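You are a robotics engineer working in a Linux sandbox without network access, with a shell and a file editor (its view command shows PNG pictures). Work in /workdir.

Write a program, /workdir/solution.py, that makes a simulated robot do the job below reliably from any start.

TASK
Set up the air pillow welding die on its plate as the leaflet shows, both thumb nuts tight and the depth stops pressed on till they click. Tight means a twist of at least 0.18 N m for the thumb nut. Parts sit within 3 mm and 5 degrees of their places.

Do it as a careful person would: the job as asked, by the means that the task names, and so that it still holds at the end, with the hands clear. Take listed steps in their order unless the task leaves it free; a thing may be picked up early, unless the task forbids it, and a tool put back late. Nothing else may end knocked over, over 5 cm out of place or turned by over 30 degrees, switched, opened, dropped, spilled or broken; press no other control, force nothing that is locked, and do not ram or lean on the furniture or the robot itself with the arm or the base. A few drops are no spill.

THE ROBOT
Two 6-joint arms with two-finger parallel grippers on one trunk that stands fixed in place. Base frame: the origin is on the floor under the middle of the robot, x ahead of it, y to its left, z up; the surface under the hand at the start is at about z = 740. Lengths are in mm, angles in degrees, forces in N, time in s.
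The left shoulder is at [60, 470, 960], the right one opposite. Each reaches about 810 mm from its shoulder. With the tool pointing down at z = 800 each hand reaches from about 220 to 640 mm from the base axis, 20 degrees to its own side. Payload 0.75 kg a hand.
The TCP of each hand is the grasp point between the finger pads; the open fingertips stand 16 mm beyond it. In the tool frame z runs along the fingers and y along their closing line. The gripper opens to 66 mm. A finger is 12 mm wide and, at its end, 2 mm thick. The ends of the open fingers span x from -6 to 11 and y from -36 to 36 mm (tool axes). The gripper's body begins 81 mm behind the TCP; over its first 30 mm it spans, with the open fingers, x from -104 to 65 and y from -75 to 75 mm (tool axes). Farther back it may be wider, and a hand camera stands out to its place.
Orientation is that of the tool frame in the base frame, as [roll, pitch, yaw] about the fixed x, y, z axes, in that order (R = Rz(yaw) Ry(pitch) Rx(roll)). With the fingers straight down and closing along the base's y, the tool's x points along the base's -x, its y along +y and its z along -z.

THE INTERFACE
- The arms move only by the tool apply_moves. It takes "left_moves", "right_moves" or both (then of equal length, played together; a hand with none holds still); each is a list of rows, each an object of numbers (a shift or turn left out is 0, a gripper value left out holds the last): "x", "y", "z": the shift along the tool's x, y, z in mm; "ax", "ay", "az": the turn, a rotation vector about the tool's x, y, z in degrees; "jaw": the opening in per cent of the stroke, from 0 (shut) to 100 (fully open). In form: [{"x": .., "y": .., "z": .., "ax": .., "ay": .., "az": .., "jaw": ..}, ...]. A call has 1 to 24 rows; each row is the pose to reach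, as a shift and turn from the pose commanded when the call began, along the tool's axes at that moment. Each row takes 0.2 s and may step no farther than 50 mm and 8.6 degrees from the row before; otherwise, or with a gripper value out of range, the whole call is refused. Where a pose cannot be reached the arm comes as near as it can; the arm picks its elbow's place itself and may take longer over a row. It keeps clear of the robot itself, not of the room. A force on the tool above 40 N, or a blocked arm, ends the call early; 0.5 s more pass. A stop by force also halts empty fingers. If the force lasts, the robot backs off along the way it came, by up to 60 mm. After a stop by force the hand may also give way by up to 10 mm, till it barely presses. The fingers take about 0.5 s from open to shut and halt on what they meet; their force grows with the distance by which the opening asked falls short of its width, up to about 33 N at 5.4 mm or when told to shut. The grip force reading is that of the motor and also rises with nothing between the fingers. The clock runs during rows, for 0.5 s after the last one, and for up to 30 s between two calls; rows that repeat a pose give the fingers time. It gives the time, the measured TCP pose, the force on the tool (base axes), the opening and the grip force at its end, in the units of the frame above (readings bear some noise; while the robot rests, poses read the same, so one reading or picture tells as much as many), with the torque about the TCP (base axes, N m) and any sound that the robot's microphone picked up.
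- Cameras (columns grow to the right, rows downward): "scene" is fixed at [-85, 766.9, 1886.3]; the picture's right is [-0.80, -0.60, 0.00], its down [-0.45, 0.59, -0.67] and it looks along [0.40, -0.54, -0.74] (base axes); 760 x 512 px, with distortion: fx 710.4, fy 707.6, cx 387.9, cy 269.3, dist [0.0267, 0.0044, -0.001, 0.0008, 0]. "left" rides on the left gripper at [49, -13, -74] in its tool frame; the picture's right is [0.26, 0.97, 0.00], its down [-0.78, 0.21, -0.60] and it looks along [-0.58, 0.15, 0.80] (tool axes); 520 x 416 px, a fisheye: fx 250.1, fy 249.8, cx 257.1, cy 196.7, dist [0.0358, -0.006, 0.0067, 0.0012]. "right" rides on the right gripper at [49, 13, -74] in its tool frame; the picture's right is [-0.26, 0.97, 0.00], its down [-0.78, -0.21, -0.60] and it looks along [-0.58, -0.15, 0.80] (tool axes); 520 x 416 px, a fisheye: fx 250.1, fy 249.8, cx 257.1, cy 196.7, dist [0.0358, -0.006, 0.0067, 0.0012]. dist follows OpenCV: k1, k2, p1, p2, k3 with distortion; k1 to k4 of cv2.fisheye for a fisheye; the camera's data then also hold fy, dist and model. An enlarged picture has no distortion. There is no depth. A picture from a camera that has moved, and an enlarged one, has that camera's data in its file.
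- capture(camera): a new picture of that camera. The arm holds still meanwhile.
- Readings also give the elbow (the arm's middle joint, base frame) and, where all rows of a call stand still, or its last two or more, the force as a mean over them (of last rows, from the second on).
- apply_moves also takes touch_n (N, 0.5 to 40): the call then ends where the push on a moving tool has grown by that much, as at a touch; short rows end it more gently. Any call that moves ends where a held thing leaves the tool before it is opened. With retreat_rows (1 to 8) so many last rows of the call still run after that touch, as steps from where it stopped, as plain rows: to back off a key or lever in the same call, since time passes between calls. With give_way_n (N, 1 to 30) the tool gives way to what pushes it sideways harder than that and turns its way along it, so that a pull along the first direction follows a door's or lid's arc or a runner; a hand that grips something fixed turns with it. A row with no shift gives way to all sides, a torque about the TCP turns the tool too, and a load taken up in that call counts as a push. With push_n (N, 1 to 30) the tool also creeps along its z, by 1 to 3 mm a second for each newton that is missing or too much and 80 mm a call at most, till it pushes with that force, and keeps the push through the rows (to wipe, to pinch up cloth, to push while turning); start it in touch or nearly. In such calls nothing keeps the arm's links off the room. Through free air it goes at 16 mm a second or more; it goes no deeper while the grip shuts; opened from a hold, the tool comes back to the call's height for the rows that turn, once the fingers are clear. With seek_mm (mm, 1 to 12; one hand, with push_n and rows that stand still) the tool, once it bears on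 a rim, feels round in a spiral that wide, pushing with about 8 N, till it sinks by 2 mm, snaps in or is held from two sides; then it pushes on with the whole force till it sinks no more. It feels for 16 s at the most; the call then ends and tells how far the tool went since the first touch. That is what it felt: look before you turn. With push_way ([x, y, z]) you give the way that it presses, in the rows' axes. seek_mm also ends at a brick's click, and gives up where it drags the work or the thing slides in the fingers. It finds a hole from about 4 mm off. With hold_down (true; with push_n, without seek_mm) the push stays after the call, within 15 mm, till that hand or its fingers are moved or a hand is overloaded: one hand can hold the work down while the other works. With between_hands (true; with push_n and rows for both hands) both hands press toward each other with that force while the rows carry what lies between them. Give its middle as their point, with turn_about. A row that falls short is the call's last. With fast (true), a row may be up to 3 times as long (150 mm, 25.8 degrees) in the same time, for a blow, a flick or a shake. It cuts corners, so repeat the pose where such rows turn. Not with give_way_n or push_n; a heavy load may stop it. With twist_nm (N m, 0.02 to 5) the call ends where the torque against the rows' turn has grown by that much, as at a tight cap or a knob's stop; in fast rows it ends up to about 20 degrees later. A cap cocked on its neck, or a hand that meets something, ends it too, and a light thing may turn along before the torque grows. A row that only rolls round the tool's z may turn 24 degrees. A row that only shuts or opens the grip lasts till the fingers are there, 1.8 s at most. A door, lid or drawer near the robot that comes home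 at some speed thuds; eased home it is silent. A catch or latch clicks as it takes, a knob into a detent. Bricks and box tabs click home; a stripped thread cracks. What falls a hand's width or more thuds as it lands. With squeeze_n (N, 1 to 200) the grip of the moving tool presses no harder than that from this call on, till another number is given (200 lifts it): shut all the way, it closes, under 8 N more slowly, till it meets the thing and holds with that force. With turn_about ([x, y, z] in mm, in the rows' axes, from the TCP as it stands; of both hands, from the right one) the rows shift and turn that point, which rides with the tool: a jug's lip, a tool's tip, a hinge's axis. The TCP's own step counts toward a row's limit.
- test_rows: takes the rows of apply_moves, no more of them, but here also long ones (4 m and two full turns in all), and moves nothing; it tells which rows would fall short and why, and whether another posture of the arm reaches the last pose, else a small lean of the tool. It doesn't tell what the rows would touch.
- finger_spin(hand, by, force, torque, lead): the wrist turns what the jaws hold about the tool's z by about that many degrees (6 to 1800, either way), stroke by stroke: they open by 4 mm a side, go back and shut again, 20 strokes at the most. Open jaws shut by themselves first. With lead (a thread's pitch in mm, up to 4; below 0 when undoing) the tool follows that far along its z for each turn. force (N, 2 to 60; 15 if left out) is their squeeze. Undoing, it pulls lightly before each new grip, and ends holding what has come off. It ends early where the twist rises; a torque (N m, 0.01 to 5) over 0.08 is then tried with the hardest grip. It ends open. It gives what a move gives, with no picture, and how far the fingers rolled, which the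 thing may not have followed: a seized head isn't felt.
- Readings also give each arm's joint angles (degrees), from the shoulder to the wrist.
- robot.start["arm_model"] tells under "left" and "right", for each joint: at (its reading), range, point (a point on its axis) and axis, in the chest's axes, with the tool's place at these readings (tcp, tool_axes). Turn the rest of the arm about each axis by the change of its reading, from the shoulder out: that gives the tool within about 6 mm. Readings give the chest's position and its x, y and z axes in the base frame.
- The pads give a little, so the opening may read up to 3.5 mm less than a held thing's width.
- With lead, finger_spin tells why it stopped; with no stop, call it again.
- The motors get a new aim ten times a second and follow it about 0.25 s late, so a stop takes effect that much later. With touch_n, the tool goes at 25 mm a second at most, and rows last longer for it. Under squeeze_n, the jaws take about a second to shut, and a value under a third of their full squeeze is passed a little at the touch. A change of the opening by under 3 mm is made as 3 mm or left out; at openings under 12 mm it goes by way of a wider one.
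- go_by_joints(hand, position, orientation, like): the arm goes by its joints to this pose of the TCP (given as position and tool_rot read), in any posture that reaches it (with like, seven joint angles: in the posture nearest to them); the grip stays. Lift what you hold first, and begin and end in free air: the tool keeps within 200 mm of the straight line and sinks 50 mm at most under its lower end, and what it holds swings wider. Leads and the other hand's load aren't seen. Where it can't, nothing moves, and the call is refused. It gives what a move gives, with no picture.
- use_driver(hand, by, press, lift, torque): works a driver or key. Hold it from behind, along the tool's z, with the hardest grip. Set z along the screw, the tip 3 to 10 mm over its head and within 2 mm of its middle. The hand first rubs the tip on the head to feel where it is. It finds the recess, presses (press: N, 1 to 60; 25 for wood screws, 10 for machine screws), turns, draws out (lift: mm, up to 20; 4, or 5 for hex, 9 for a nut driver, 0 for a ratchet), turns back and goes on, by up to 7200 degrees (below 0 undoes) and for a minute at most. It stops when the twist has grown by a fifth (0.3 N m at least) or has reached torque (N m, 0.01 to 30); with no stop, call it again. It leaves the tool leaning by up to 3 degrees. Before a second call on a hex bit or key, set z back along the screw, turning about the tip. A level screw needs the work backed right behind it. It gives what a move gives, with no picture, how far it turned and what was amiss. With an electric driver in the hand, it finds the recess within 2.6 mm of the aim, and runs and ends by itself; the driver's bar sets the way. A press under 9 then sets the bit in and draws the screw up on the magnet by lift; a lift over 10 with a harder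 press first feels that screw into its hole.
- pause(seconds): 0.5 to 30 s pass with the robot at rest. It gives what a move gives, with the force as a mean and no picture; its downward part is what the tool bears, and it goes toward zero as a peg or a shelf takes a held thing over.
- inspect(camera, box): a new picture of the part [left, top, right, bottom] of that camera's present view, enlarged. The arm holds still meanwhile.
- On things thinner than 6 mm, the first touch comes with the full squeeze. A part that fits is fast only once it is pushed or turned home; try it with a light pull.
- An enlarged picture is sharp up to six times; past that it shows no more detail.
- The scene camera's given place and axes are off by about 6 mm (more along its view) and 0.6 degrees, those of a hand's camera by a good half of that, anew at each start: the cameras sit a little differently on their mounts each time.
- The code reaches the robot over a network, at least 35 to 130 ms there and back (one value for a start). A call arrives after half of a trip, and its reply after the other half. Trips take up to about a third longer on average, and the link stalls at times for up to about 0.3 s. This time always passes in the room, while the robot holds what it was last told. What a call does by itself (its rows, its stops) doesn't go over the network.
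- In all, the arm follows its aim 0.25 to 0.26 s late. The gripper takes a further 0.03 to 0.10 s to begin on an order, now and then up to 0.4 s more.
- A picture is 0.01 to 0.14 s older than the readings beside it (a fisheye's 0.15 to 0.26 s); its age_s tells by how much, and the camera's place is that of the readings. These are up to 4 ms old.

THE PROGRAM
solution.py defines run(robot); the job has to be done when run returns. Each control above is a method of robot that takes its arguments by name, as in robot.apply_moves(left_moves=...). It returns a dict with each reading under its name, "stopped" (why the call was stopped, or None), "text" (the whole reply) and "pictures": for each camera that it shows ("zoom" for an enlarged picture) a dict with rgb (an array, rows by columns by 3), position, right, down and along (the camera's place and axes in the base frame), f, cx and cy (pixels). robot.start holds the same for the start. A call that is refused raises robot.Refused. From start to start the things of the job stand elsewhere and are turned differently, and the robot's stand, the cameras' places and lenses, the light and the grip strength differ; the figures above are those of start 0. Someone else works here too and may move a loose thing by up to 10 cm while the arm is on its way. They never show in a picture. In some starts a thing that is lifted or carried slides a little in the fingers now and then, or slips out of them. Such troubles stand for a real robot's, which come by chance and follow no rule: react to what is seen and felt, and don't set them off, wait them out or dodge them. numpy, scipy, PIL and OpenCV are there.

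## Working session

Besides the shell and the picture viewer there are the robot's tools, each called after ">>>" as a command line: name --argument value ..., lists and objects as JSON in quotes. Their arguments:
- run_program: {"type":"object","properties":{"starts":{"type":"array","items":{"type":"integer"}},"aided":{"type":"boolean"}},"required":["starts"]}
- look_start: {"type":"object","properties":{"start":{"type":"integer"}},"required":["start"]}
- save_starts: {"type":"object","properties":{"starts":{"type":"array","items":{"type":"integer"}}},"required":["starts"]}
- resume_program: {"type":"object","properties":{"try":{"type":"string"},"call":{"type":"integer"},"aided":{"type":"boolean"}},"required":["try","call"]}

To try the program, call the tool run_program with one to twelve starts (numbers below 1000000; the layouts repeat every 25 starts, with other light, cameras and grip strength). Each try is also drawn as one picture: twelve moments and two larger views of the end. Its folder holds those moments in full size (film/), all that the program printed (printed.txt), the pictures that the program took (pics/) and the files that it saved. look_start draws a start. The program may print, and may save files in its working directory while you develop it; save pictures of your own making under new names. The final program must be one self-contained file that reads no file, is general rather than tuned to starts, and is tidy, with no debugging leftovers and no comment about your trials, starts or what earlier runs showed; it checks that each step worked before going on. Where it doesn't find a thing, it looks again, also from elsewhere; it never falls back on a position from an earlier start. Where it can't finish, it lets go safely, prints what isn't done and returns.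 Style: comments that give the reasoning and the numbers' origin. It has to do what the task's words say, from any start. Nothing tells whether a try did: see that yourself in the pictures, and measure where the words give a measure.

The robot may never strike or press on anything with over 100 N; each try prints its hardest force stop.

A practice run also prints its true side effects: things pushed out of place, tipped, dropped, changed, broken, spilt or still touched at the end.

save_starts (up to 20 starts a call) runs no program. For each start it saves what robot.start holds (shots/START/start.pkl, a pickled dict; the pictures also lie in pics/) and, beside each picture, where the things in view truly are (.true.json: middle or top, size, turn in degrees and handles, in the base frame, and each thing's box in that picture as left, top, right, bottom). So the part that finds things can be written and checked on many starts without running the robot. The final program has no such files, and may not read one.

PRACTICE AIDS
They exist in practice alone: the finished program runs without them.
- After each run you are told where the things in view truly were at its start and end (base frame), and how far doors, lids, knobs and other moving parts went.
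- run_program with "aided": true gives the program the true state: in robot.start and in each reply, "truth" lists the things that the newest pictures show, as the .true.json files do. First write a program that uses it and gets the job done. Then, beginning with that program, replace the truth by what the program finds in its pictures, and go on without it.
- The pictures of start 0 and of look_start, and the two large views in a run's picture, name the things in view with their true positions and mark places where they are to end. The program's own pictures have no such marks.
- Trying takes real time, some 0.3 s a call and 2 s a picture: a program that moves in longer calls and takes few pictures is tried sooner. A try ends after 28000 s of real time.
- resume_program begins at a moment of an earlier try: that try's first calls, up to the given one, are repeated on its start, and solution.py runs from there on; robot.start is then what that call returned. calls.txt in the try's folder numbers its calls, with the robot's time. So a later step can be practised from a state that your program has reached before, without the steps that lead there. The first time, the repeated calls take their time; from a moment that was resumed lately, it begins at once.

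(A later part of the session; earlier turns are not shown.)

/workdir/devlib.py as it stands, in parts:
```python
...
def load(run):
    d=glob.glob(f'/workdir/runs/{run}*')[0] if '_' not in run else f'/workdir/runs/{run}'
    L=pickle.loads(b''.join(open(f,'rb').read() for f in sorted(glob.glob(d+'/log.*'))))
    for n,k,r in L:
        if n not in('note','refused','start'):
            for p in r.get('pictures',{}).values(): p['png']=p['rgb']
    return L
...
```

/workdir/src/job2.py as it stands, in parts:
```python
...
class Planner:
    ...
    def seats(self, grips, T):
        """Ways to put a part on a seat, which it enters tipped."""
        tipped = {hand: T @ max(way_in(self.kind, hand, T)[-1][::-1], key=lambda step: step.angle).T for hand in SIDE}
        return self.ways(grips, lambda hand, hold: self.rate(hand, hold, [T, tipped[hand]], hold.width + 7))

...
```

View /workdir/pics/a.png

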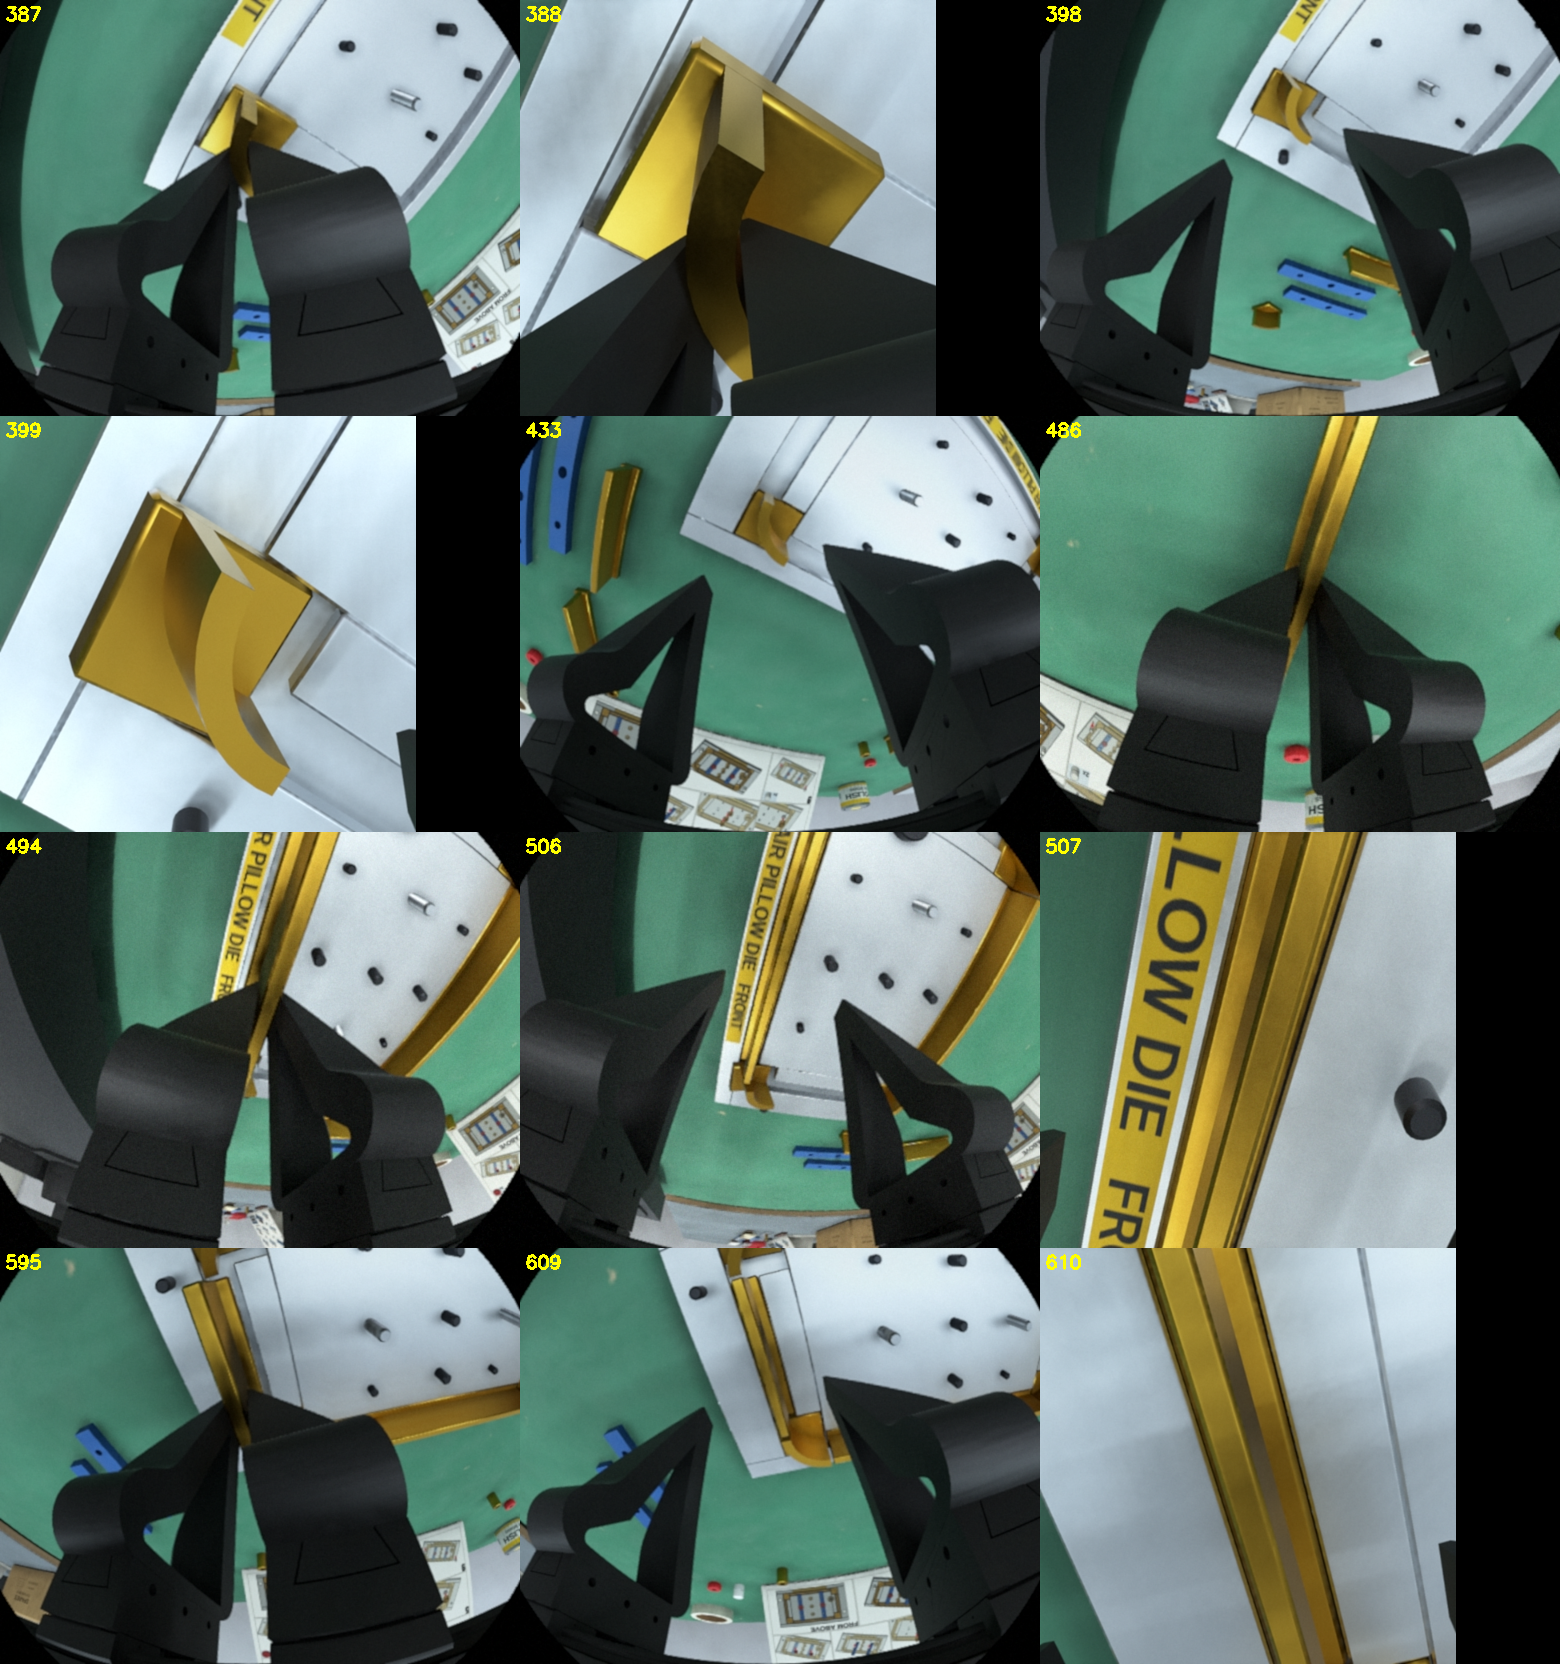

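```bash
cd /workdir && sed -n 40,80p devlib.py; cat > t47.py <<'E'
exec(open('devlib.py').read())
out=[]
for d in sorted(sum((glob.glob(f'runs/{r}*') for r in ('039','042','043','046')),[])):
    L=load(d.split('/')[1]); recent=[]; last=None; seats=[]; loads=[]; lowers=[]; lpics=None
    for n,k,r in L:
        if n in('capture','inspect'):
            p=dict(list(r['pictures'].values())[0]); p.pop('rgb'); recent.append((k['camera'],p,last[k['camera']+'_width'],r['n'])); recent=recent[-2:]
        elif n not in('note','refused') and 'left_position' in r: last=r
        if n=='note' and k=='seat': seats.append((r,list(recent)))
        if n=='note' and k=='load': loads.append((r,list(recent)))
        if n=='note' and k=='lower': lowers.append(r)
        if n=='note' and k=='plan': seats=[]; loads=[]; lowers=[]
        if n=='note' and k=='ck' and r['name'][0]=='p' and int(r['name'][1:])<16:
            out.append(dict(run=d[5:],i=int(r['name'][1:]),state=r['state'],seats=seats,loads=loads if int(r['name'][1:])<4 else [(a,None) for a,b in loads],lowers=lowers))
    del L
pickle.dump(out,open('seats.pkl','wb')); print(len(out))
E
python t47.py; ls -la seats.pkl
```

```text
    p=dict(list(r['pictures'].values())[0]); p['rgb']=cv2.imdecode(p['png'],1); return p
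def notes(L,tag): return [r for n,k,r in L if n=='note' and k==tag]
def replay_views(L,x=None):
    """all hand views with final calibration"""
    class R: start=L[0][2]
    rig=Rig(R); V=[]; rig.cal.x=x; mats={}
    for i,(n,k,r) in enumerate(L):
        if n in('note','refused'): continue
        if 'left_position' in r: rig.reading=r
        if n in('capture','inspect') and k['camera'] in SIDE:
            h=k['camera']; p=pic(r)
            if n=='capture':
                m=table_colour(p['rgb']); mats[h]=mats[h] if m is None else m
            v=View(p,mat=mats[h]); v.hand=h; v.width=rig.arms[h].width; v.q=rig.arms[h].joints_at(v.given@inv(rig.cal.mount[h])); v.i=i; v.n=r['n']; v.truth=r.get('truth')
            V.append(rig.place(v))
    return rig,V
def views_of(L,job):
    """all hand views of a log, under the calibration of a (thawed) job"""
    rig=job.rig; V=[]; mats={h:a.mat for h,a in rig.arms.items()}; last=None
    for i,(n,k,r) in enumerate(L):
        if n=='note': last=(k,r)
        if n in('note','refused'): continue
        if 'left_position' in r: rig.reading=r
        if n in('capture','inspect') and k['camera'] in SIDE:
            h=k['camera']; p=pic(r)
            if n=='capture':
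                m=table_colour(p['rgb']); mats[h]=mats[h] if m is None else m
            v=View(p,mat=mats[h]); v.hand=h; v.width=rig.arms[h].width; v.q=rig.arms[h].joints_at(v.given@inv(rig.cal.mount[h])); v.n=r['n']; v.truth=r.get('truth'); v.note=last
            V.append(rig.place(v))
    return V
def state(run,name): return thaw([k for k in notes(load(run),'ck') if k['name']==name][-1]['state'])
752
-rw-r--r-- 1 agent agent 872721263 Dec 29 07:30 seats.pkl
```

```bash
cd /workdir; ls; wc -l src/*.py; ls runs | tail -30; df -h . | tail -1
```

```text
_r.py
an1.py
cal.pkl
cks.pkl
devlib.py
ed.py
exp.py
expA.py
expB.py
expC.py
fin.py
final.py
fr.npy
ln.py
mk.sh
mont.py
pics
res.py
runs
seats.pkl
shots
solution.py
src
src_bak_ctx3
src_bak_ctx4
src_bak_ctx5
src_bak_ctx6
src_bak_ctx7
src_bak_ctx8
src_bak_ctx9
start0
t1.py
t10.py
t11.py
t12.py
t13.py
t14.py
t15.py
t16.py
t17.py
t18.py
t19.py
t2.py
t20.py
t21.py
t22.py
t23.py
t24.py
t25.py
t26.py
t27.py
t28.py
t29.py
t3.py
t30.py
t31.py
t32.py
t33.py
t34.py
t35.py
t36.py
t37.py
t38.py
t39.py
t4.py
t40.py
t41.py
t42.py
t43.py
t43_topple.txt
t44.py
t45.py
t46.py
t47.py
t5.py
t6.py
t7.py
t8.py
t9.py
   303 src/core.py
    42 src/dev.py
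   163 src/job1.py
   285 src/job2.py
   245 src/job3.py
   288 src/job4.py
   257 src/job5.py
   158 src/kin.py
   303 src/vis.py
  2044 total
043_start77
043_start78
043_start80
043_start81
043_start89
043_start90
043_start91
043_start92
043_start93
043_start94
044_start1
044_start12
044_start3
044_start5
044_start8
045_start1
045_start3
045_start9
046_start100
046_start104
046_start107
046_start109
046_start110
046_start111
046_start113
046_start114
046_start116
046_start117
046_start118
046_start119
/dev/vda        252G   11G   71G  14% /
```

```bash
cd /workdir; cat src/job4.py
```

```text
# ---------------------------------------------------------------- handling
WORK = pose(p=(360, 0, TABLE))  # the plate's place while it is built on: both hands can stand upright over it here
NUT_START, PITCH = 7, 1.25  # a nut drops 4 mm onto its M8 stud and has the other 7 mm to be screwed
# How far a part may be from where it is expected in the fingers (mm, degrees): when they have just shut on it,
# and after a carry, in which it may have slid down.
TAKEN, CARRIED = [1.5, 0.6, 0.6, 0.8, 0.8, 3.0], [0.5, 0.4, 3.0, 1.2, 2.0, 1.5]


class Load:
    """A part in the fingers, with its pose in the tip frame."""
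    def __init__(self, arm, kind, hold, T):
        self.arm, self.kind, self.hold, self.mass = arm, kind, hold, MASS[kind]
        self.T = self.taken = T
        # A long part is lined up by two points along it, a compact one by its middle.
        ends = np.array([CLOUDS[kind].min(0), CLOUDS[kind].max(0)]) * [0.65, 0, 0]
        self.ends = ends if kind in (*RULES, 'bar') else np.zeros((1, 3))

    def shape(self):
        return [(SHAPES[self.kind], self.arm.tip @ self.T)]

    def tip_for(self, T):
        return T @ inv(self.T)

    def points(self):
        return move(self.T, CLOUDS[self.kind][::8])

    def look(self):
        return [self.arm.look(), self.arm.look(move(self.arm.tip @ self.T, np.array([0, 0, 8])), 60)]


class Handler(Bench):
    """Takes parts, sets them down and puts them on the plate."""
    def take(self, part, carry):
        """Measures a part again from just above it, grips it, checks the grip and lifts it."""
        arm, hold, skew = self.arms[carry.hand], carry.hold, carry.take.skew
        part.T = spun(part.kind, carry.take.T, -skew)
        self.travel(arm, lifted(carry.take.T @ hold.T, HOVER))
        arm.jaws(max(opening(hold, skew), 40))
        planned, there = carry.take.T @ hold.T, self.measure(part, [arm.look()])
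        self.loose.remove(part)
        if not there and not hold.rough:
            raise Trouble(f'a {part.kind} is not where it was')
        part.T = spun(part.kind, part.T, skew)
        tip = part.T @ hold.T
        if hold.rough:  # one picture tells little about how a part leans
            tip[:3, :3] = planned[:3, :3]
        arm.jaws(opening(hold, skew))
        arm.go(lifted(tip, 24))
        arm.step(lifted(tip, 18))
        arm.settle(lifted(tip, 18), 2.0, 3.0)
        arm.step(tip)
        arm.settle(tip, 1.2, 1.2, tries=1 if hold.rough else 4)  # in a rough hold the fingertips may stand on something
        note('grasp', miss=arm.miss(tip), T=part.T, tip=arm.tip)  # dev
        held = inv(arm.tip) @ part.T
        held[1, 3] -= (inv(arm.tip) @ tip)[1, 3]  # the jaws centre the part between them
        arm.jaws(0)
        note('shut', width=arm.width, held=held, tip=arm.tip)  # dev
        if arm.width < 2.5 or abs(arm.width - hold.width + 0.8) > 3 and not hold.rough:  # the pads give by 0.8 mm
            hold.extra += 0.5
            raise Trouble(f'the fingers have missed a {part.kind}')
        load = Load(arm, part.kind, hold, held)
        if not hold.rough:
            self.see_load(load, load.look(), TAKEN)
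        arm.load, load.taken = load, load.T
        arm.glide([(lifted(tip, HOVER), NO_FORCE)], 15)
        return load

    def see_load(self, load, views, sigma=CARRIED):
        """Measures how the part lies in the fingers."""
        tip = views[0].tip
        may_have_slid = sigma is CARRIED and load.kind not in RULES
        if load.kind in RULES:  # seen end on, a rule shows little but its place between the fingers
            sigma = np.minimum(sigma, [0.5, 0.6, 0.3, 0.3, 0.3, 0.6])
        others = self.shapes(tip[:3, 3])
        fit_from = lambda T, start=None: fit_pose(views, alone(load.kind), T, sigma, others, (10, 5, 3, 2), start)
        fit = fit_from(tip @ load.taken, tip @ load.T)
        if may_have_slid and fit.share < 0.6:  # farther than one fit can follow
            slid = [fit_from(tip @ load.taken @ pose(p=(0, 0, -slide))) for slide in (3, 6, 9)]
            fit = max([fit] + [other for other in slid if other.share > fit.share + 0.2], key=lambda f: f.share)
        note('load', kind=load.kind, d=twist(inv(tip @ load.taken) @ fit.T), share=fit.share, count=fit.count, cov=fit.cov, width=load.arm.width)  # dev
        if fit.share < 0.25 or fit.count < 15:
            raise Trouble(f'a {load.kind} lies askew in the fingers')
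        load.T = inv(tip) @ fit.T

    def release(self, arm):
        arm.load = None
        arm.go(arm.tip)  # takes the strain off the joints, or the hand would spring aside as it opens
        arm.jaws(max(arm.width + 7, 13))
        tip = arm.tip
        arm.step(raised(arm.hand, tip, 14))
        arm.go(raised(arm.hand, tip, HOVER))

    def set_down(self, load, T):
        """Puts a part on the mat."""
        arm = load.arm
        # The jaws may have turned the part so that it cannot be put down as planned; then it is put down turned.
        turned = (spun(load.kind, T, angle) for angle in (0, 5, -5, 10, -10, 15, -15))
        T = next((T for T in turned if all(arm.can_reach(lifted(load.tip_for(T), z)) for z in (0, HOVER))), T)
        tip = load.tip_for(T)
        self.travel(arm, lifted(tip, HOVER))
        arm.glide([(lifted(tip, 12), NO_FORCE)], 15)
        arm.glide([(tip, np.array([0, 0, -2]))])
        part = Part(load.kind, pose(p=np.r_[(arm.tip - tip)[:2, 3], 0]) @ T)
        if abs(tip[2, 1]) > 0.6:  # one finger is above the other
            self.press_upright(load)
        else:
            self.release(arm)
        if load.hold.rough:
            self.look_for(part)
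        else:
            self.loose.append(part)

    def look_for(self, part):
        """Finds a part again close to where it was."""
        self.find_missing([arm.look() for arm in self.hover_over(move(part.T, CLOUDS[part.kind].mean(0)), 3, 110)])

    def press_upright(self, load):
        """Lets go of a part that leans on the edge of its base, with the hand's body just clear of the table.

        A rule is then still 14 degrees short of its balance. So the jaws are loosened first, and the upper
        fingertip presses its base on down.
        """
        arm, tip = load.arm, load.arm.tip
        out, up, arm.load = unit(-tip[:3, 2] * [1, 1, 0]), np.array([0, 0, 1]), None
        force = (4 + 2 * 9.81 * load.mass) * (0.3 * out - up)  # more sideways force would slide the part over the mat
        arm.glide([(tip, force)])
        arm.jaws(load.hold.width + 4.5)
        arm.glide([(pose(p=4 * out - 3 * up) @ tip, force)])
        note('ridge', trace=np.array([[(arm.tip - tip)[:3, 3] @ out, arm.tip[2, 3] - TABLE, arm.width]]), kind=load.kind, tip=tip, hand=arm.hand, tune=[])  # dev
        tip = pose(p=18 * out + 4 * up) @ arm.tip
        arm.glide([(tip, NO_FORCE), (raised(arm.hand, pose(p=12 * out) @ tip, 40), NO_FORCE)], 8)

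    def lower(self, load, seat, stages, turn):
        """Takes a part through the stages; returns how far it stays above the end of the last one that it came to."""
        arm, ends = load.arm, move(load.T, load.ends)
        for first, *steps in stages:
            tip = load.tip_for(seat @ first.T @ turn)
            if arm.miss(tip)[1] > 5:
                arm.glide([(tip, NO_FORCE)])
            arm.settle(tip, 1.2, 2, ends, tries=8)
            note('lined', d=twist(inv(tip @ load.T) @ arm.tip @ load.T))  # dev
            stops = [(load.tip_for(seat @ step.T @ turn), seat[:3, :3] @ step.force) for step in steps]
            arm.glide(stops)
            high = arm.miss(stops[-1][0], ends)[1]
            note('lower', kind=load.kind, p=twist(inv(seat) @ arm.tip @ load.T @ inv(turn)), high=high, force=self.rig.reading[arm.hand + '_wrist_force'])  # dev
            if high > 5:
                break
        return high

    def put_on(self, load, place, end):
        """Puts a part on its place, in the one of its like turns that the pose `end` has, and lets go of it."""
        arm, seat = load.arm, lambda: self.cal.plate() @ place.T
        turn, stages = inv(seat()) @ end, way_in(place.kind, arm.hand, seat())
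        start = lambda: lifted(load.tip_for(seat() @ stages[0][0].T @ turn), 2)
        self.travel(arm, lifted(load.tip_for(end), HOVER))
        arm.rest()
        if not self.see_plate([arm.look()], load.shape()):
            raise Trouble('the plate is not where it was')
        # Later tries are made aside along the tool's x, where the camera tells least about the part in the fingers.
        # A rule that has missed has turned in the fingers, and has to be taken anew.
        for aside in (0,) if place.kind in RULES else (0, 0, 1.5, -1.5):
            arm.go(start())
            arm.rest()
            views = load.look()
            self.see_plate(views, load.shape())
            self.see_load(load, views)
            # A part that has missed stands 8 mm too high or more; a nut or a stop, which is not pushed home yet, 4 mm.
            aim = pose(p=aside * unit(np.r_[arm.tip[:2, 0], 0])) @ seat()
            if self.lower(load, aim, stages, turn) < (2.5 if place.kind in ('nut', 'stop') else 5):
                place.seat = lifted(place.T, NUT_START * (place.kind == 'nut')) @ turn
                return self.release(arm)
            self.cal.loosen_plate(1, 0.3)
            rise = (start() @ load.T - arm.tip @ load.T)[2, 3]
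            arm.glide([(arm.tip, NO_FORCE), (lifted(arm.tip, rise), NO_FORCE)], 8)
        load.hold.extra += 0.5
        raise Trouble(f'a {place.kind} does not go in')

    def misfit(self, arm, place):
        """How far the part on a place is from its seat, as the hand over it sees it; None if it is not there."""
        seat = lambda: self.cal.plate() @ place.seat
        views = [arm.look(), arm.look(move(seat(), np.array([0, 0, 12])), 70)]
        self.see_plate(views)
        others = self.shapes(seat()[:3, 3], place)
        fit = fit_pose(views, alone(place.kind), seat(), [2, 2, 2, 2, 2, 3], others, (8, 4, 2, 2))
        note('seat', kind=place.kind, error=twist(inv(seat()) @ fit.T), share=fit.share, count=fit.count)  # dev
        return twist(inv(seat()) @ fit.T) if fit.share > 0.35 and fit.count > 20 else None

    def is_seated(self, arm, place):
        """Looks at a place from where the hand is and, if that leaves a doubt, from two more sides."""
        # The limits lie just inside the task's 3 mm and 5 degrees. But the channel's walls mirror a rule, which
        # then seems up to 4.5 mm too high and aslant; one that has missed the channel is 8 mm too high.
        limits = [2.5, 2.5, 6, 7, 7, 5] if place.kind in (*RULES, 'corner') else [2.5, 2.5, 2.5, 4.5, 4.5, 180]
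        arm.jaws(50)
        for arm in chain([arm], self.hover_over((self.cal.plate() @ place.seat)[:3, 3], 2, 70)):
            error = self.misfit(arm, place)
            if error is not None and (np.abs(error) < limits).all():
                return True
        return False

    def hand_for(self, place):
        return self.arms['left' if (self.cal.plate() @ place.T)[1, 3] > 0 else 'right']

    def over_nut(self, arm, place, height, spin, aside=0.0):
        """The tip's pose round a nut at a height, the wrist turned to `spin` and its axis `aside` mm off the stud."""
        q = arm.joints_for(lifted(self.cal.plate() @ place.T, height + 4.5) @ pose(tool(0, 0), (-TIP[0, 3], 0, 0)))
        return self.cal.tip(arm.hand, np.r_[q[:5], spin]) @ pose(p=(-aside, 0, 0))

    def grip_nut(self, arm, place, height, aside):
        arm.settle(self.over_nut(arm, place, height, arm.q[5], aside), 1.8, 2, tries=5)
        arm.jaws(0)
        if abs(arm.width - 24.5) > 3:
            if arm.width < 12:  # the bare stud is 8 mm thick
                place.seat = None
            raise Trouble('the fingers have missed a nut')

    def screw_down(self, place):
        """Runs a nut down its stud, stroke by stroke of the wrist, until it resists, and then tries how tight it is."""
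        arm = self.hand_for(place)
        back = 160 * SIDE[arm.hand]  # a stroke is 320 degrees, so 7 of them take a nut down
        self.travel(arm, self.over_nut(arm, place, HOVER, back))
        arm.jaws(38)
        error = self.misfit(arm, place)
        height = np.clip(place.seat[2, 3] - place.T[2, 3] + (0 if error is None else error[2]), 0, NUT_START)
        arm.go(self.over_nut(arm, place, height + 18, back))
        arm.settle(self.over_nut(arm, place, height + 14, back), 2, 3)
        for _ in range(12):
            self.grip_nut(arm, place, height, 1)
            aim, before = arm.aim, arm.q[5]
            stopped = arm.roll(-back, twist_nm=0.15)['stopped']  # the wrist's own friction is 0.1 N m
            height = max(height - PITCH * abs(arm.q[5] - before) / 360, 0)
            place.seat = lifted(place.T, height)
            note('stroke', stopped=stopped, q=arm.q[5], height=height, m=self.rig.reading[arm.hand + '_moment'][2], w=arm.width)  # dev
            if stopped:
                arm.send(np.r_[aim[:5], arm.q[5]])  # a stop drops the aim that bears the arm's weight
            arm.jaws(38)
            if stopped and self.twist_taken(arm, place, height) > 0.24:  # a third over 0.18, for the reading's noise
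                arm.go(lifted(arm.tip, HOVER))
                seat, place.seat = place.seat, place.T
                if self.is_seated(arm, place):
                    return
                place.seat = seat
                raise Trouble('a nut is stuck above its bar')
            arm.roll(back)
        raise Trouble('a nut does not get tight')

    def twist_taken(self, arm, place, height):
        """The twist that a nut stands, less the wrist's own friction; it is tried with up to 0.3 N m."""
        turn_on = lambda: arm.roll(arm.aim[5] - 4 * SIDE[arm.hand])[arm.hand + '_moment'][2]
        arm.roll(60 * SIDE[arm.hand])
        friction = np.mean([turn_on() for _ in range(4)][1:])
        self.grip_nut(arm, place, height, TIP[0, 3])
        felt = [turn_on() - friction]
        while len(felt) < 9 and (len(felt) < 2 or min(felt[-2:]) < 0.3):
            felt.append(turn_on() - friction)
        note('tighten', friction=friction, felt=felt, w=arm.width)  # dev
        arm.roll(arm.q[5])
        arm.jaws(38)
        return sorted(felt)[-2]

    def press_home(self, place):
        """Presses on a stop with the shut fingertips, harder and harder, until it is heard to snap in."""
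        arm = self.hand_for(place)
        top = lambda azimuth: pose(tool(azimuth, 0), move(self.cal.plate() @ place.T, np.array([0, 0, 25])))
        outward = bearing(arm.hand, top(0)[:3, 3])
        cost = lambda azimuth: strain(self.cal.joints(arm.hand, top(azimuth))) + abs(wrap(azimuth - outward)) / 90
        azimuth = min(range(0, 360, 15), key=cost)
        self.travel(arm, lifted(top(azimuth), 30))
        arm.jaws(50)
        self.see_plate([arm.look()])
        tip = top(azimuth)
        arm.jaws(0)
        arm.go(lifted(tip, 8))
        arm.settle(lifted(tip, 5), 1.2, 2)
        stopped = arm.glide([(tip, np.array([0, 0, -8]))])['stopped']
        there = abs(arm.miss(tip)[1]) < 5  # a pale stop hardly shows on the pale plate, but the fingertips feel it
        for force in range(12, 49 * there, 4):  # a push fit takes 45 N at most
            if stopped or self.rig.clicked or arm.miss(tip)[1] < -8:  # lower than that, the tips have slid off
                break
            stopped = arm.glide([(arm.tip, np.array([0, 0, -force]))], 8)['stopped']
            note('press', force=force, d=(arm.tip - tip)[:3, 3], f=self.rig.reading[arm.hand + '_wrist_force'], heard=self.rig.clicked)  # dev
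        arm.glide([(arm.tip, NO_FORCE), (lifted(tip, 30), NO_FORCE)], 8)
        if not there:
            place.seat = None
            raise Trouble('a stop is not on its pin')
        if not self.rig.clicked:
            raise Trouble('a stop has not clicked')
```

```bash
cd /workdir; cat src/job5.py
```

```text
# ---------------------------------------------------------------- the job
LEAN = 48  # degrees by which the hand can lean sideways with its fingertips on the mat
RIM = 16.5  # the width of the plate's rim along its long sides


class Job(Handler):
    """Decides what to do next, from fetching the plate to the last stop."""
    def squared(self):
        """The plate's pose, turned so that its x points away from the robot."""
        return self.cal.plate() @ pose(rz(180 * (abs(wrap(self.cal.x[32])) > 90)))

    def lane(self, margin):
        """The cells that the plate slides over between its own place and the place to work at."""
        mask = np.zeros(Relief.SIZE, np.uint8)
        corners = np.array([[i * (100 + margin), j * (172 + margin), 0] for i in (-1, 1) for j in (-1, 1)])
        cells = np.array(Relief.cells(np.vstack([move(T, corners) for T in (self.cal.plate(), self.home, WORK)])))
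        cv2.fillConvexPoly(mask, cv2.convexHull(cells[::-1].T.astype(np.int32)), 1)
        return mask > 0

    def at_work(self):
        return np.linalg.norm(self.cal.plate()[:3, 3] - WORK[:3, 3]) < 25

    def spots(self, kind, relief, rest, margin=20):
        """Poses on the bare mat with room for a part and the fingers, off the way that the plate has to come."""
        taken = (relief.top[24] > TABLE + 1) | ~self.free | self.lane(20) & (not self.at_work())
        room = cv2.distanceTransform((~taken).astype(np.uint8), cv2.DIST_L2, 3) * CELL
        half = move(rest, CLOUDS[kind])[:, 0].max()
        spine = np.linspace([-half, 0, 0], [half, 0, 0], 9)
        grid = [pose(rz(yaw), (x, y, TABLE)) for x in range(280, 680, 20) for y in range(-480, 481, 20)
                for yaw in range(0, LIKE_AFTER.get(kind, 1) if abs(rest[2, 2]) > 0.8 else 360, 45)]
        room = np.array([room[Relief.cells(move(T, spine))].min() for T in grid])
        return (np.array(grid) @ rest)[room > max(min(margin, room.max() - 10), 20)]

    def rest_of(self, kind, T, hold=None):
        """How to put down a part that is at T: in the nearest of its rests, or from a rough hold just as it is."""
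        if hold and hold.rough or kind in FLANGES and not upright(T):
            return resting(kind, -T[2, :3])
        return min([np.eye(4)] + TOPPLED[kind], key=lambda rest: abs(rest[2, 2] - T[2, 2]))

    def righted(self, kind, T):
        """How to put down a part that is at T, so that it stands up or gets nearer to that.

        A round part is turned up by a quarter turn in each carry. Any other is leant on the edge of its base.
        """
        if upright(T):
            return np.eye(4)
        if kind in FLANGES:
            return resting(kind, np.r_[-unit(T[2, :2]), -np.tan(np.radians(LEAN))])
        return TOPPLED[kind][0] if T[2, 2] < -0.8 else np.eye(4)

    def plan(self, part, place):
        """The next thing to do with a part that is to go to a place or, with no place, aside."""
        kind, best = part.kind, Way()
        planner = Planner(self.cal, self.relief(part), kind)
        if at_rest(kind, part.T):
            best = self.plan_carries(planner, part, place)
        if best.cost == np.inf:  # it leans on something, is hemmed in or lies very far out
            takes = planner.rough_takes(part.T)
            down = -part.T[2, :3] + [part.T[2, 2] < -0.9, 0, 0]  # one on its head is put down aslant, to fall over
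            spots = self.spots(kind, planner.relief, resting(kind, down), 45)
            best = best_carry(takes, planner.anywhere(takes, spots, part.T[:3, 3]))
            best.cost, best.seats = best.cost + 60, False
        return best

    def plan_carries(self, planner, part, place):
        """The first carry on the cheapest way, direct or over a spot of the mat, with the cost of all the way."""
        kind, relief, standing = part.kind, planner.relief, upright(part.T)
        grips = [(hand, hold) for hand in SIDE for hold in (HOLDS if standing else LYING_HOLDS)[kind]]
        takes = planner.takes(grips, part.T)
        if standing and place:
            puts = planner.seats(grips, self.cal.plate() @ place.T)
        else:
            puts = planner.anywhere(grips, self.spots(kind, relief, self.righted(kind, part.T)), part.T[:3, 3], 620)
        best = best_carry(takes, puts)
        best.seats = bool(standing and place)
        spots = self.spots(kind, relief, self.rest_of(kind, part.T)) if best.cost > 3.5 and takes and puts else []
        if len(spots):
            detour = 2 + np.linalg.norm(spots[:, :3, 3] - part.T[:3, 3], axis=1) / 1000
            bounds = detour + planner.least(takes, spots) + planner.least(puts, spots)
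            for i in np.argsort(bounds)[:40]:
                if bounds[i] >= best.cost:
                    break
                first = best_carry(takes, planner.at(takes, spots[i]))
                first.cost += detour[i] + best_carry(planner.at(puts, spots[i]), puts).cost
                first.seats = False
                best = cheapest([best, first])
        best.cost += 30 * (not standing)
        return best

    def advance(self, parts, place=None):
        """Does the cheapest thing that brings one of the parts nearer to a place, or aside."""
        # A part on the place's own side goes first, or the last one would have to be handed over.
        across = lambda part: place is not None and (inv(self.cal.plate()) @ part.T)[1, 3] * place.T[1, 3] < 0
        plans = [(self.plan(part, place), part) for part in parts]
        carry, part = min(plans, key=lambda plan: plan[0].cost + 1000 * across(plan[1]))
        if carry.cost == np.inf:
            raise Trouble(f'no {part.kind} can be got at')
        note('plan', kind=part.kind, cost=carry.cost, hand=carry.hand, tilt=carry.hold.tilt, skew=carry.take.skew, T=part.T, end=carry.end)  # dev
        if carry.seats:
            self.rig.clicked = False
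            self.put_on(self.take(part, carry), place, carry.end)
            if place.kind != 'stop' and not self.is_seated(self.arms[carry.hand], place):
                place.seat = None
                raise Trouble(f'a {place.kind} does not sit in its place')
        else:
            self.set_down(self.take(part, carry), carry.end)

    def let_go(self):
        """Sets down what a hand holds, on a free spot of the mat, and lifts the hands clear."""
        for arm in self.arms.values():
            if arm.load:
                kind, grip, relief = arm.load.kind, (arm.hand, arm.load.hold), self.relief()
                spots = self.spots(kind, relief, self.rest_of(kind, arm.tip @ arm.load.T, arm.load.hold))
                for way in Planner(self.cal, relief, kind).anywhere([grip], spots, arm.tip[:3, 3]).values():
                    arm.glide([(arm.tip, NO_FORCE), (raised(arm.hand, arm.tip, 35), NO_FORCE)], 8)
                    self.set_down(arm.load, way.T)
            if arm.load or arm.tip[2, 3] < TABLE + HOVER:
                self.release(arm)

    def clear_lane(self):
        """Sets aside the parts that the plate would run into."""
        lane = self.lane(10)
        for _ in range(8):
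            parts = [p for p in self.loose if lane[Relief.cells(move(p.T, CLOUDS[p.kind]))].any()]
            if not parts:
                return
            self.advance(parts)
        raise Trouble('the way of the plate does not get clear')

    def reach_plate(self, contacts):
        """Puts each hand's open fingers round the plate's rim."""
        self.park()
        for hand, arm in self.arms.items():
            self.follow(arm, raised(hand, self.squared() @ contacts[hand], HOVER))
            arm.jaws(50)
            if not self.see_plate([arm.look()]):
                raise Trouble('the plate is not where it was')
            arm.jaws(RIM + 11.5)
            tip = self.squared() @ contacts[hand]
            arm.go(lifted(tip, 14))
            arm.settle(lifted(tip, 10), 1.2, 2)
            arm.step(tip)
            arm.settle(tip, 2, 1, tries=3)
            if arm.miss(tip)[1] > 4:
                raise Trouble("the fingers do not get down to the plate's rim")

    def slide_plate(self, contacts, target):
        """Slides the plate with both hands, whose goals run 9 mm ahead of the one that lags.

        The arms give way by some 30 mm before the plate moves; small steps keep their height meanwhile.
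        """
        start = self.squared()
        way = twist(inv(start) @ target)
        length, done, progress = np.linalg.norm(way[:3]), 0.0, []
        for _ in range(int(length / 3) + 15):
            for hand, arm in self.arms.items():
                arm.step(start @ untwist(way * min(done + 9, length + 4) / length) @ contacts[hand])
            shifts = [(inv(start) @ arm.tip - contacts[hand])[:3, 3] for hand, arm in self.arms.items()]
            done = min(shifts @ way[:3]) / length
            note('drag', done=done, l=(inv(start) @ self.arms['left'].tip)[:3, 3], r=(inv(start) @ self.arms['right'].tip)[:3, 3], w=[a.width for a in self.arms.values()], f=[self.rig.reading[h + '_wrist_force'][0] for h in SIDE])  # dev
            progress.append(done)
            if done > length - 3 or len(progress) > 10 and done < progress[-11] + 3:  # it is there, or stuck
                break
        for arm in self.arms.values():
            arm.go(arm.tip)
        self.cal.x[30:] += (twist(start @ untwist(way * done / length)) - twist(start))[[0, 1, 5]]
        self.cal.loosen_plate(10, 4)

    def leave_plate(self):
        for arm in self.arms.values():
            arm.go(raised(arm.hand, arm.tip, HOVER))
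            arm.jaws(66)
        if not all([self.see_plate([arm.look()]) for arm in self.arms.values()]):
            raise Trouble('the plate has not followed the hands')

    def fetch_plate(self):
        """Pinches the plate's near rim and draws the plate to where the hands can work on it.

        It stays there: with the die on it, it takes too nearly the 40 N at which the arms stop to be slid back.
        """
        if self.at_work():
            return
        self.clear_lane()
        contacts = {hand: stand(hand, -92, 115, 12, 90) for hand in SIDE}
        self.reach_plate(contacts)
        for arm in self.arms.values():
            arm.jaws(0)
            if abs(arm.width - RIM) > 3:
                raise Trouble("the fingers have missed the plate's rim")
        self.slide_plate(contacts, WORK)
        for arm in self.arms.values():
            arm.jaws(RIM + 11.5)
        self.leave_plate()
        for hand, arm in self.arms.items():
            for look in NEAR_LOOKS:
                self.travel(arm, stand(hand, *look))
                self.see_plate([arm.look()])
        if not self.at_work():
            raise Trouble('the plate is not within reach yet')

    def fill(self, place):
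        """Brings a part to a place, over stops on the mat if no one hold serves all the way, and makes it fast."""
        self.fetch_plate()
        for carries in count():
            # What has fallen onto the plate or onto other parts is in the way, and is cleared first.
            fallen = [part for part in self.loose if not at_rest(part.kind, part.T)]
            parts = fallen or [part for part in self.loose if part.kind == place.kind]
            if place.seat is not None:
                break
            if not parts or carries > 8:
                raise Trouble(f'a {place.kind} ' + ('gets no nearer to its place' if parts else 'is not to be found'))
            self.advance(parts, place)
        if place.kind == 'nut':
            self.screw_down(place)
        if place.kind == 'stop':
            self.press_home(place)
        place.done = True

    def insist(self, step, *arguments, tries=16):
        """Does a step; after any trouble it lets go, looks over the whole table again and starts the step anew."""
        for attempt in range(tries):
            try:
                if attempt:
                    self.let_go()
                    checkpoint(self, f'r{SPY[0].n}')  # dev
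                    self.survey()
                return step(*arguments)
            except Exception as trouble:  # a picture that makes no sense may also break a computation
                note('trouble', text=str(trouble))  # dev
                isinstance(trouble, Trouble) or print(__import__('traceback').format_exc()[-700:])  # dev
                print(f'Trouble: {trouble}.')
        raise Trouble(f'{tries} tries have failed')

    def work(self):
        self.insist(self.calibrate_cameras)
        self.insist(self.survey)
        checkpoint(self, 'survey')  # dev
        for place in self.places:
            self.insist(self.fill, place)
            checkpoint(self, f'p{self.places.index(place)}')  # dev


def run(robot):
    job = Job(robot)
    try:
        job.work()
    except Trouble as trouble:
        print(f'Giving up: {trouble}.')
    for _ in range(3):
        with suppress(Trouble):
            job.let_go()
            job.park()
            break
    undone = [place.kind for place in job.places if not place.done]
    print('Not done: ' + ', '.join(undone) if undone else 'The die is set up.')
```

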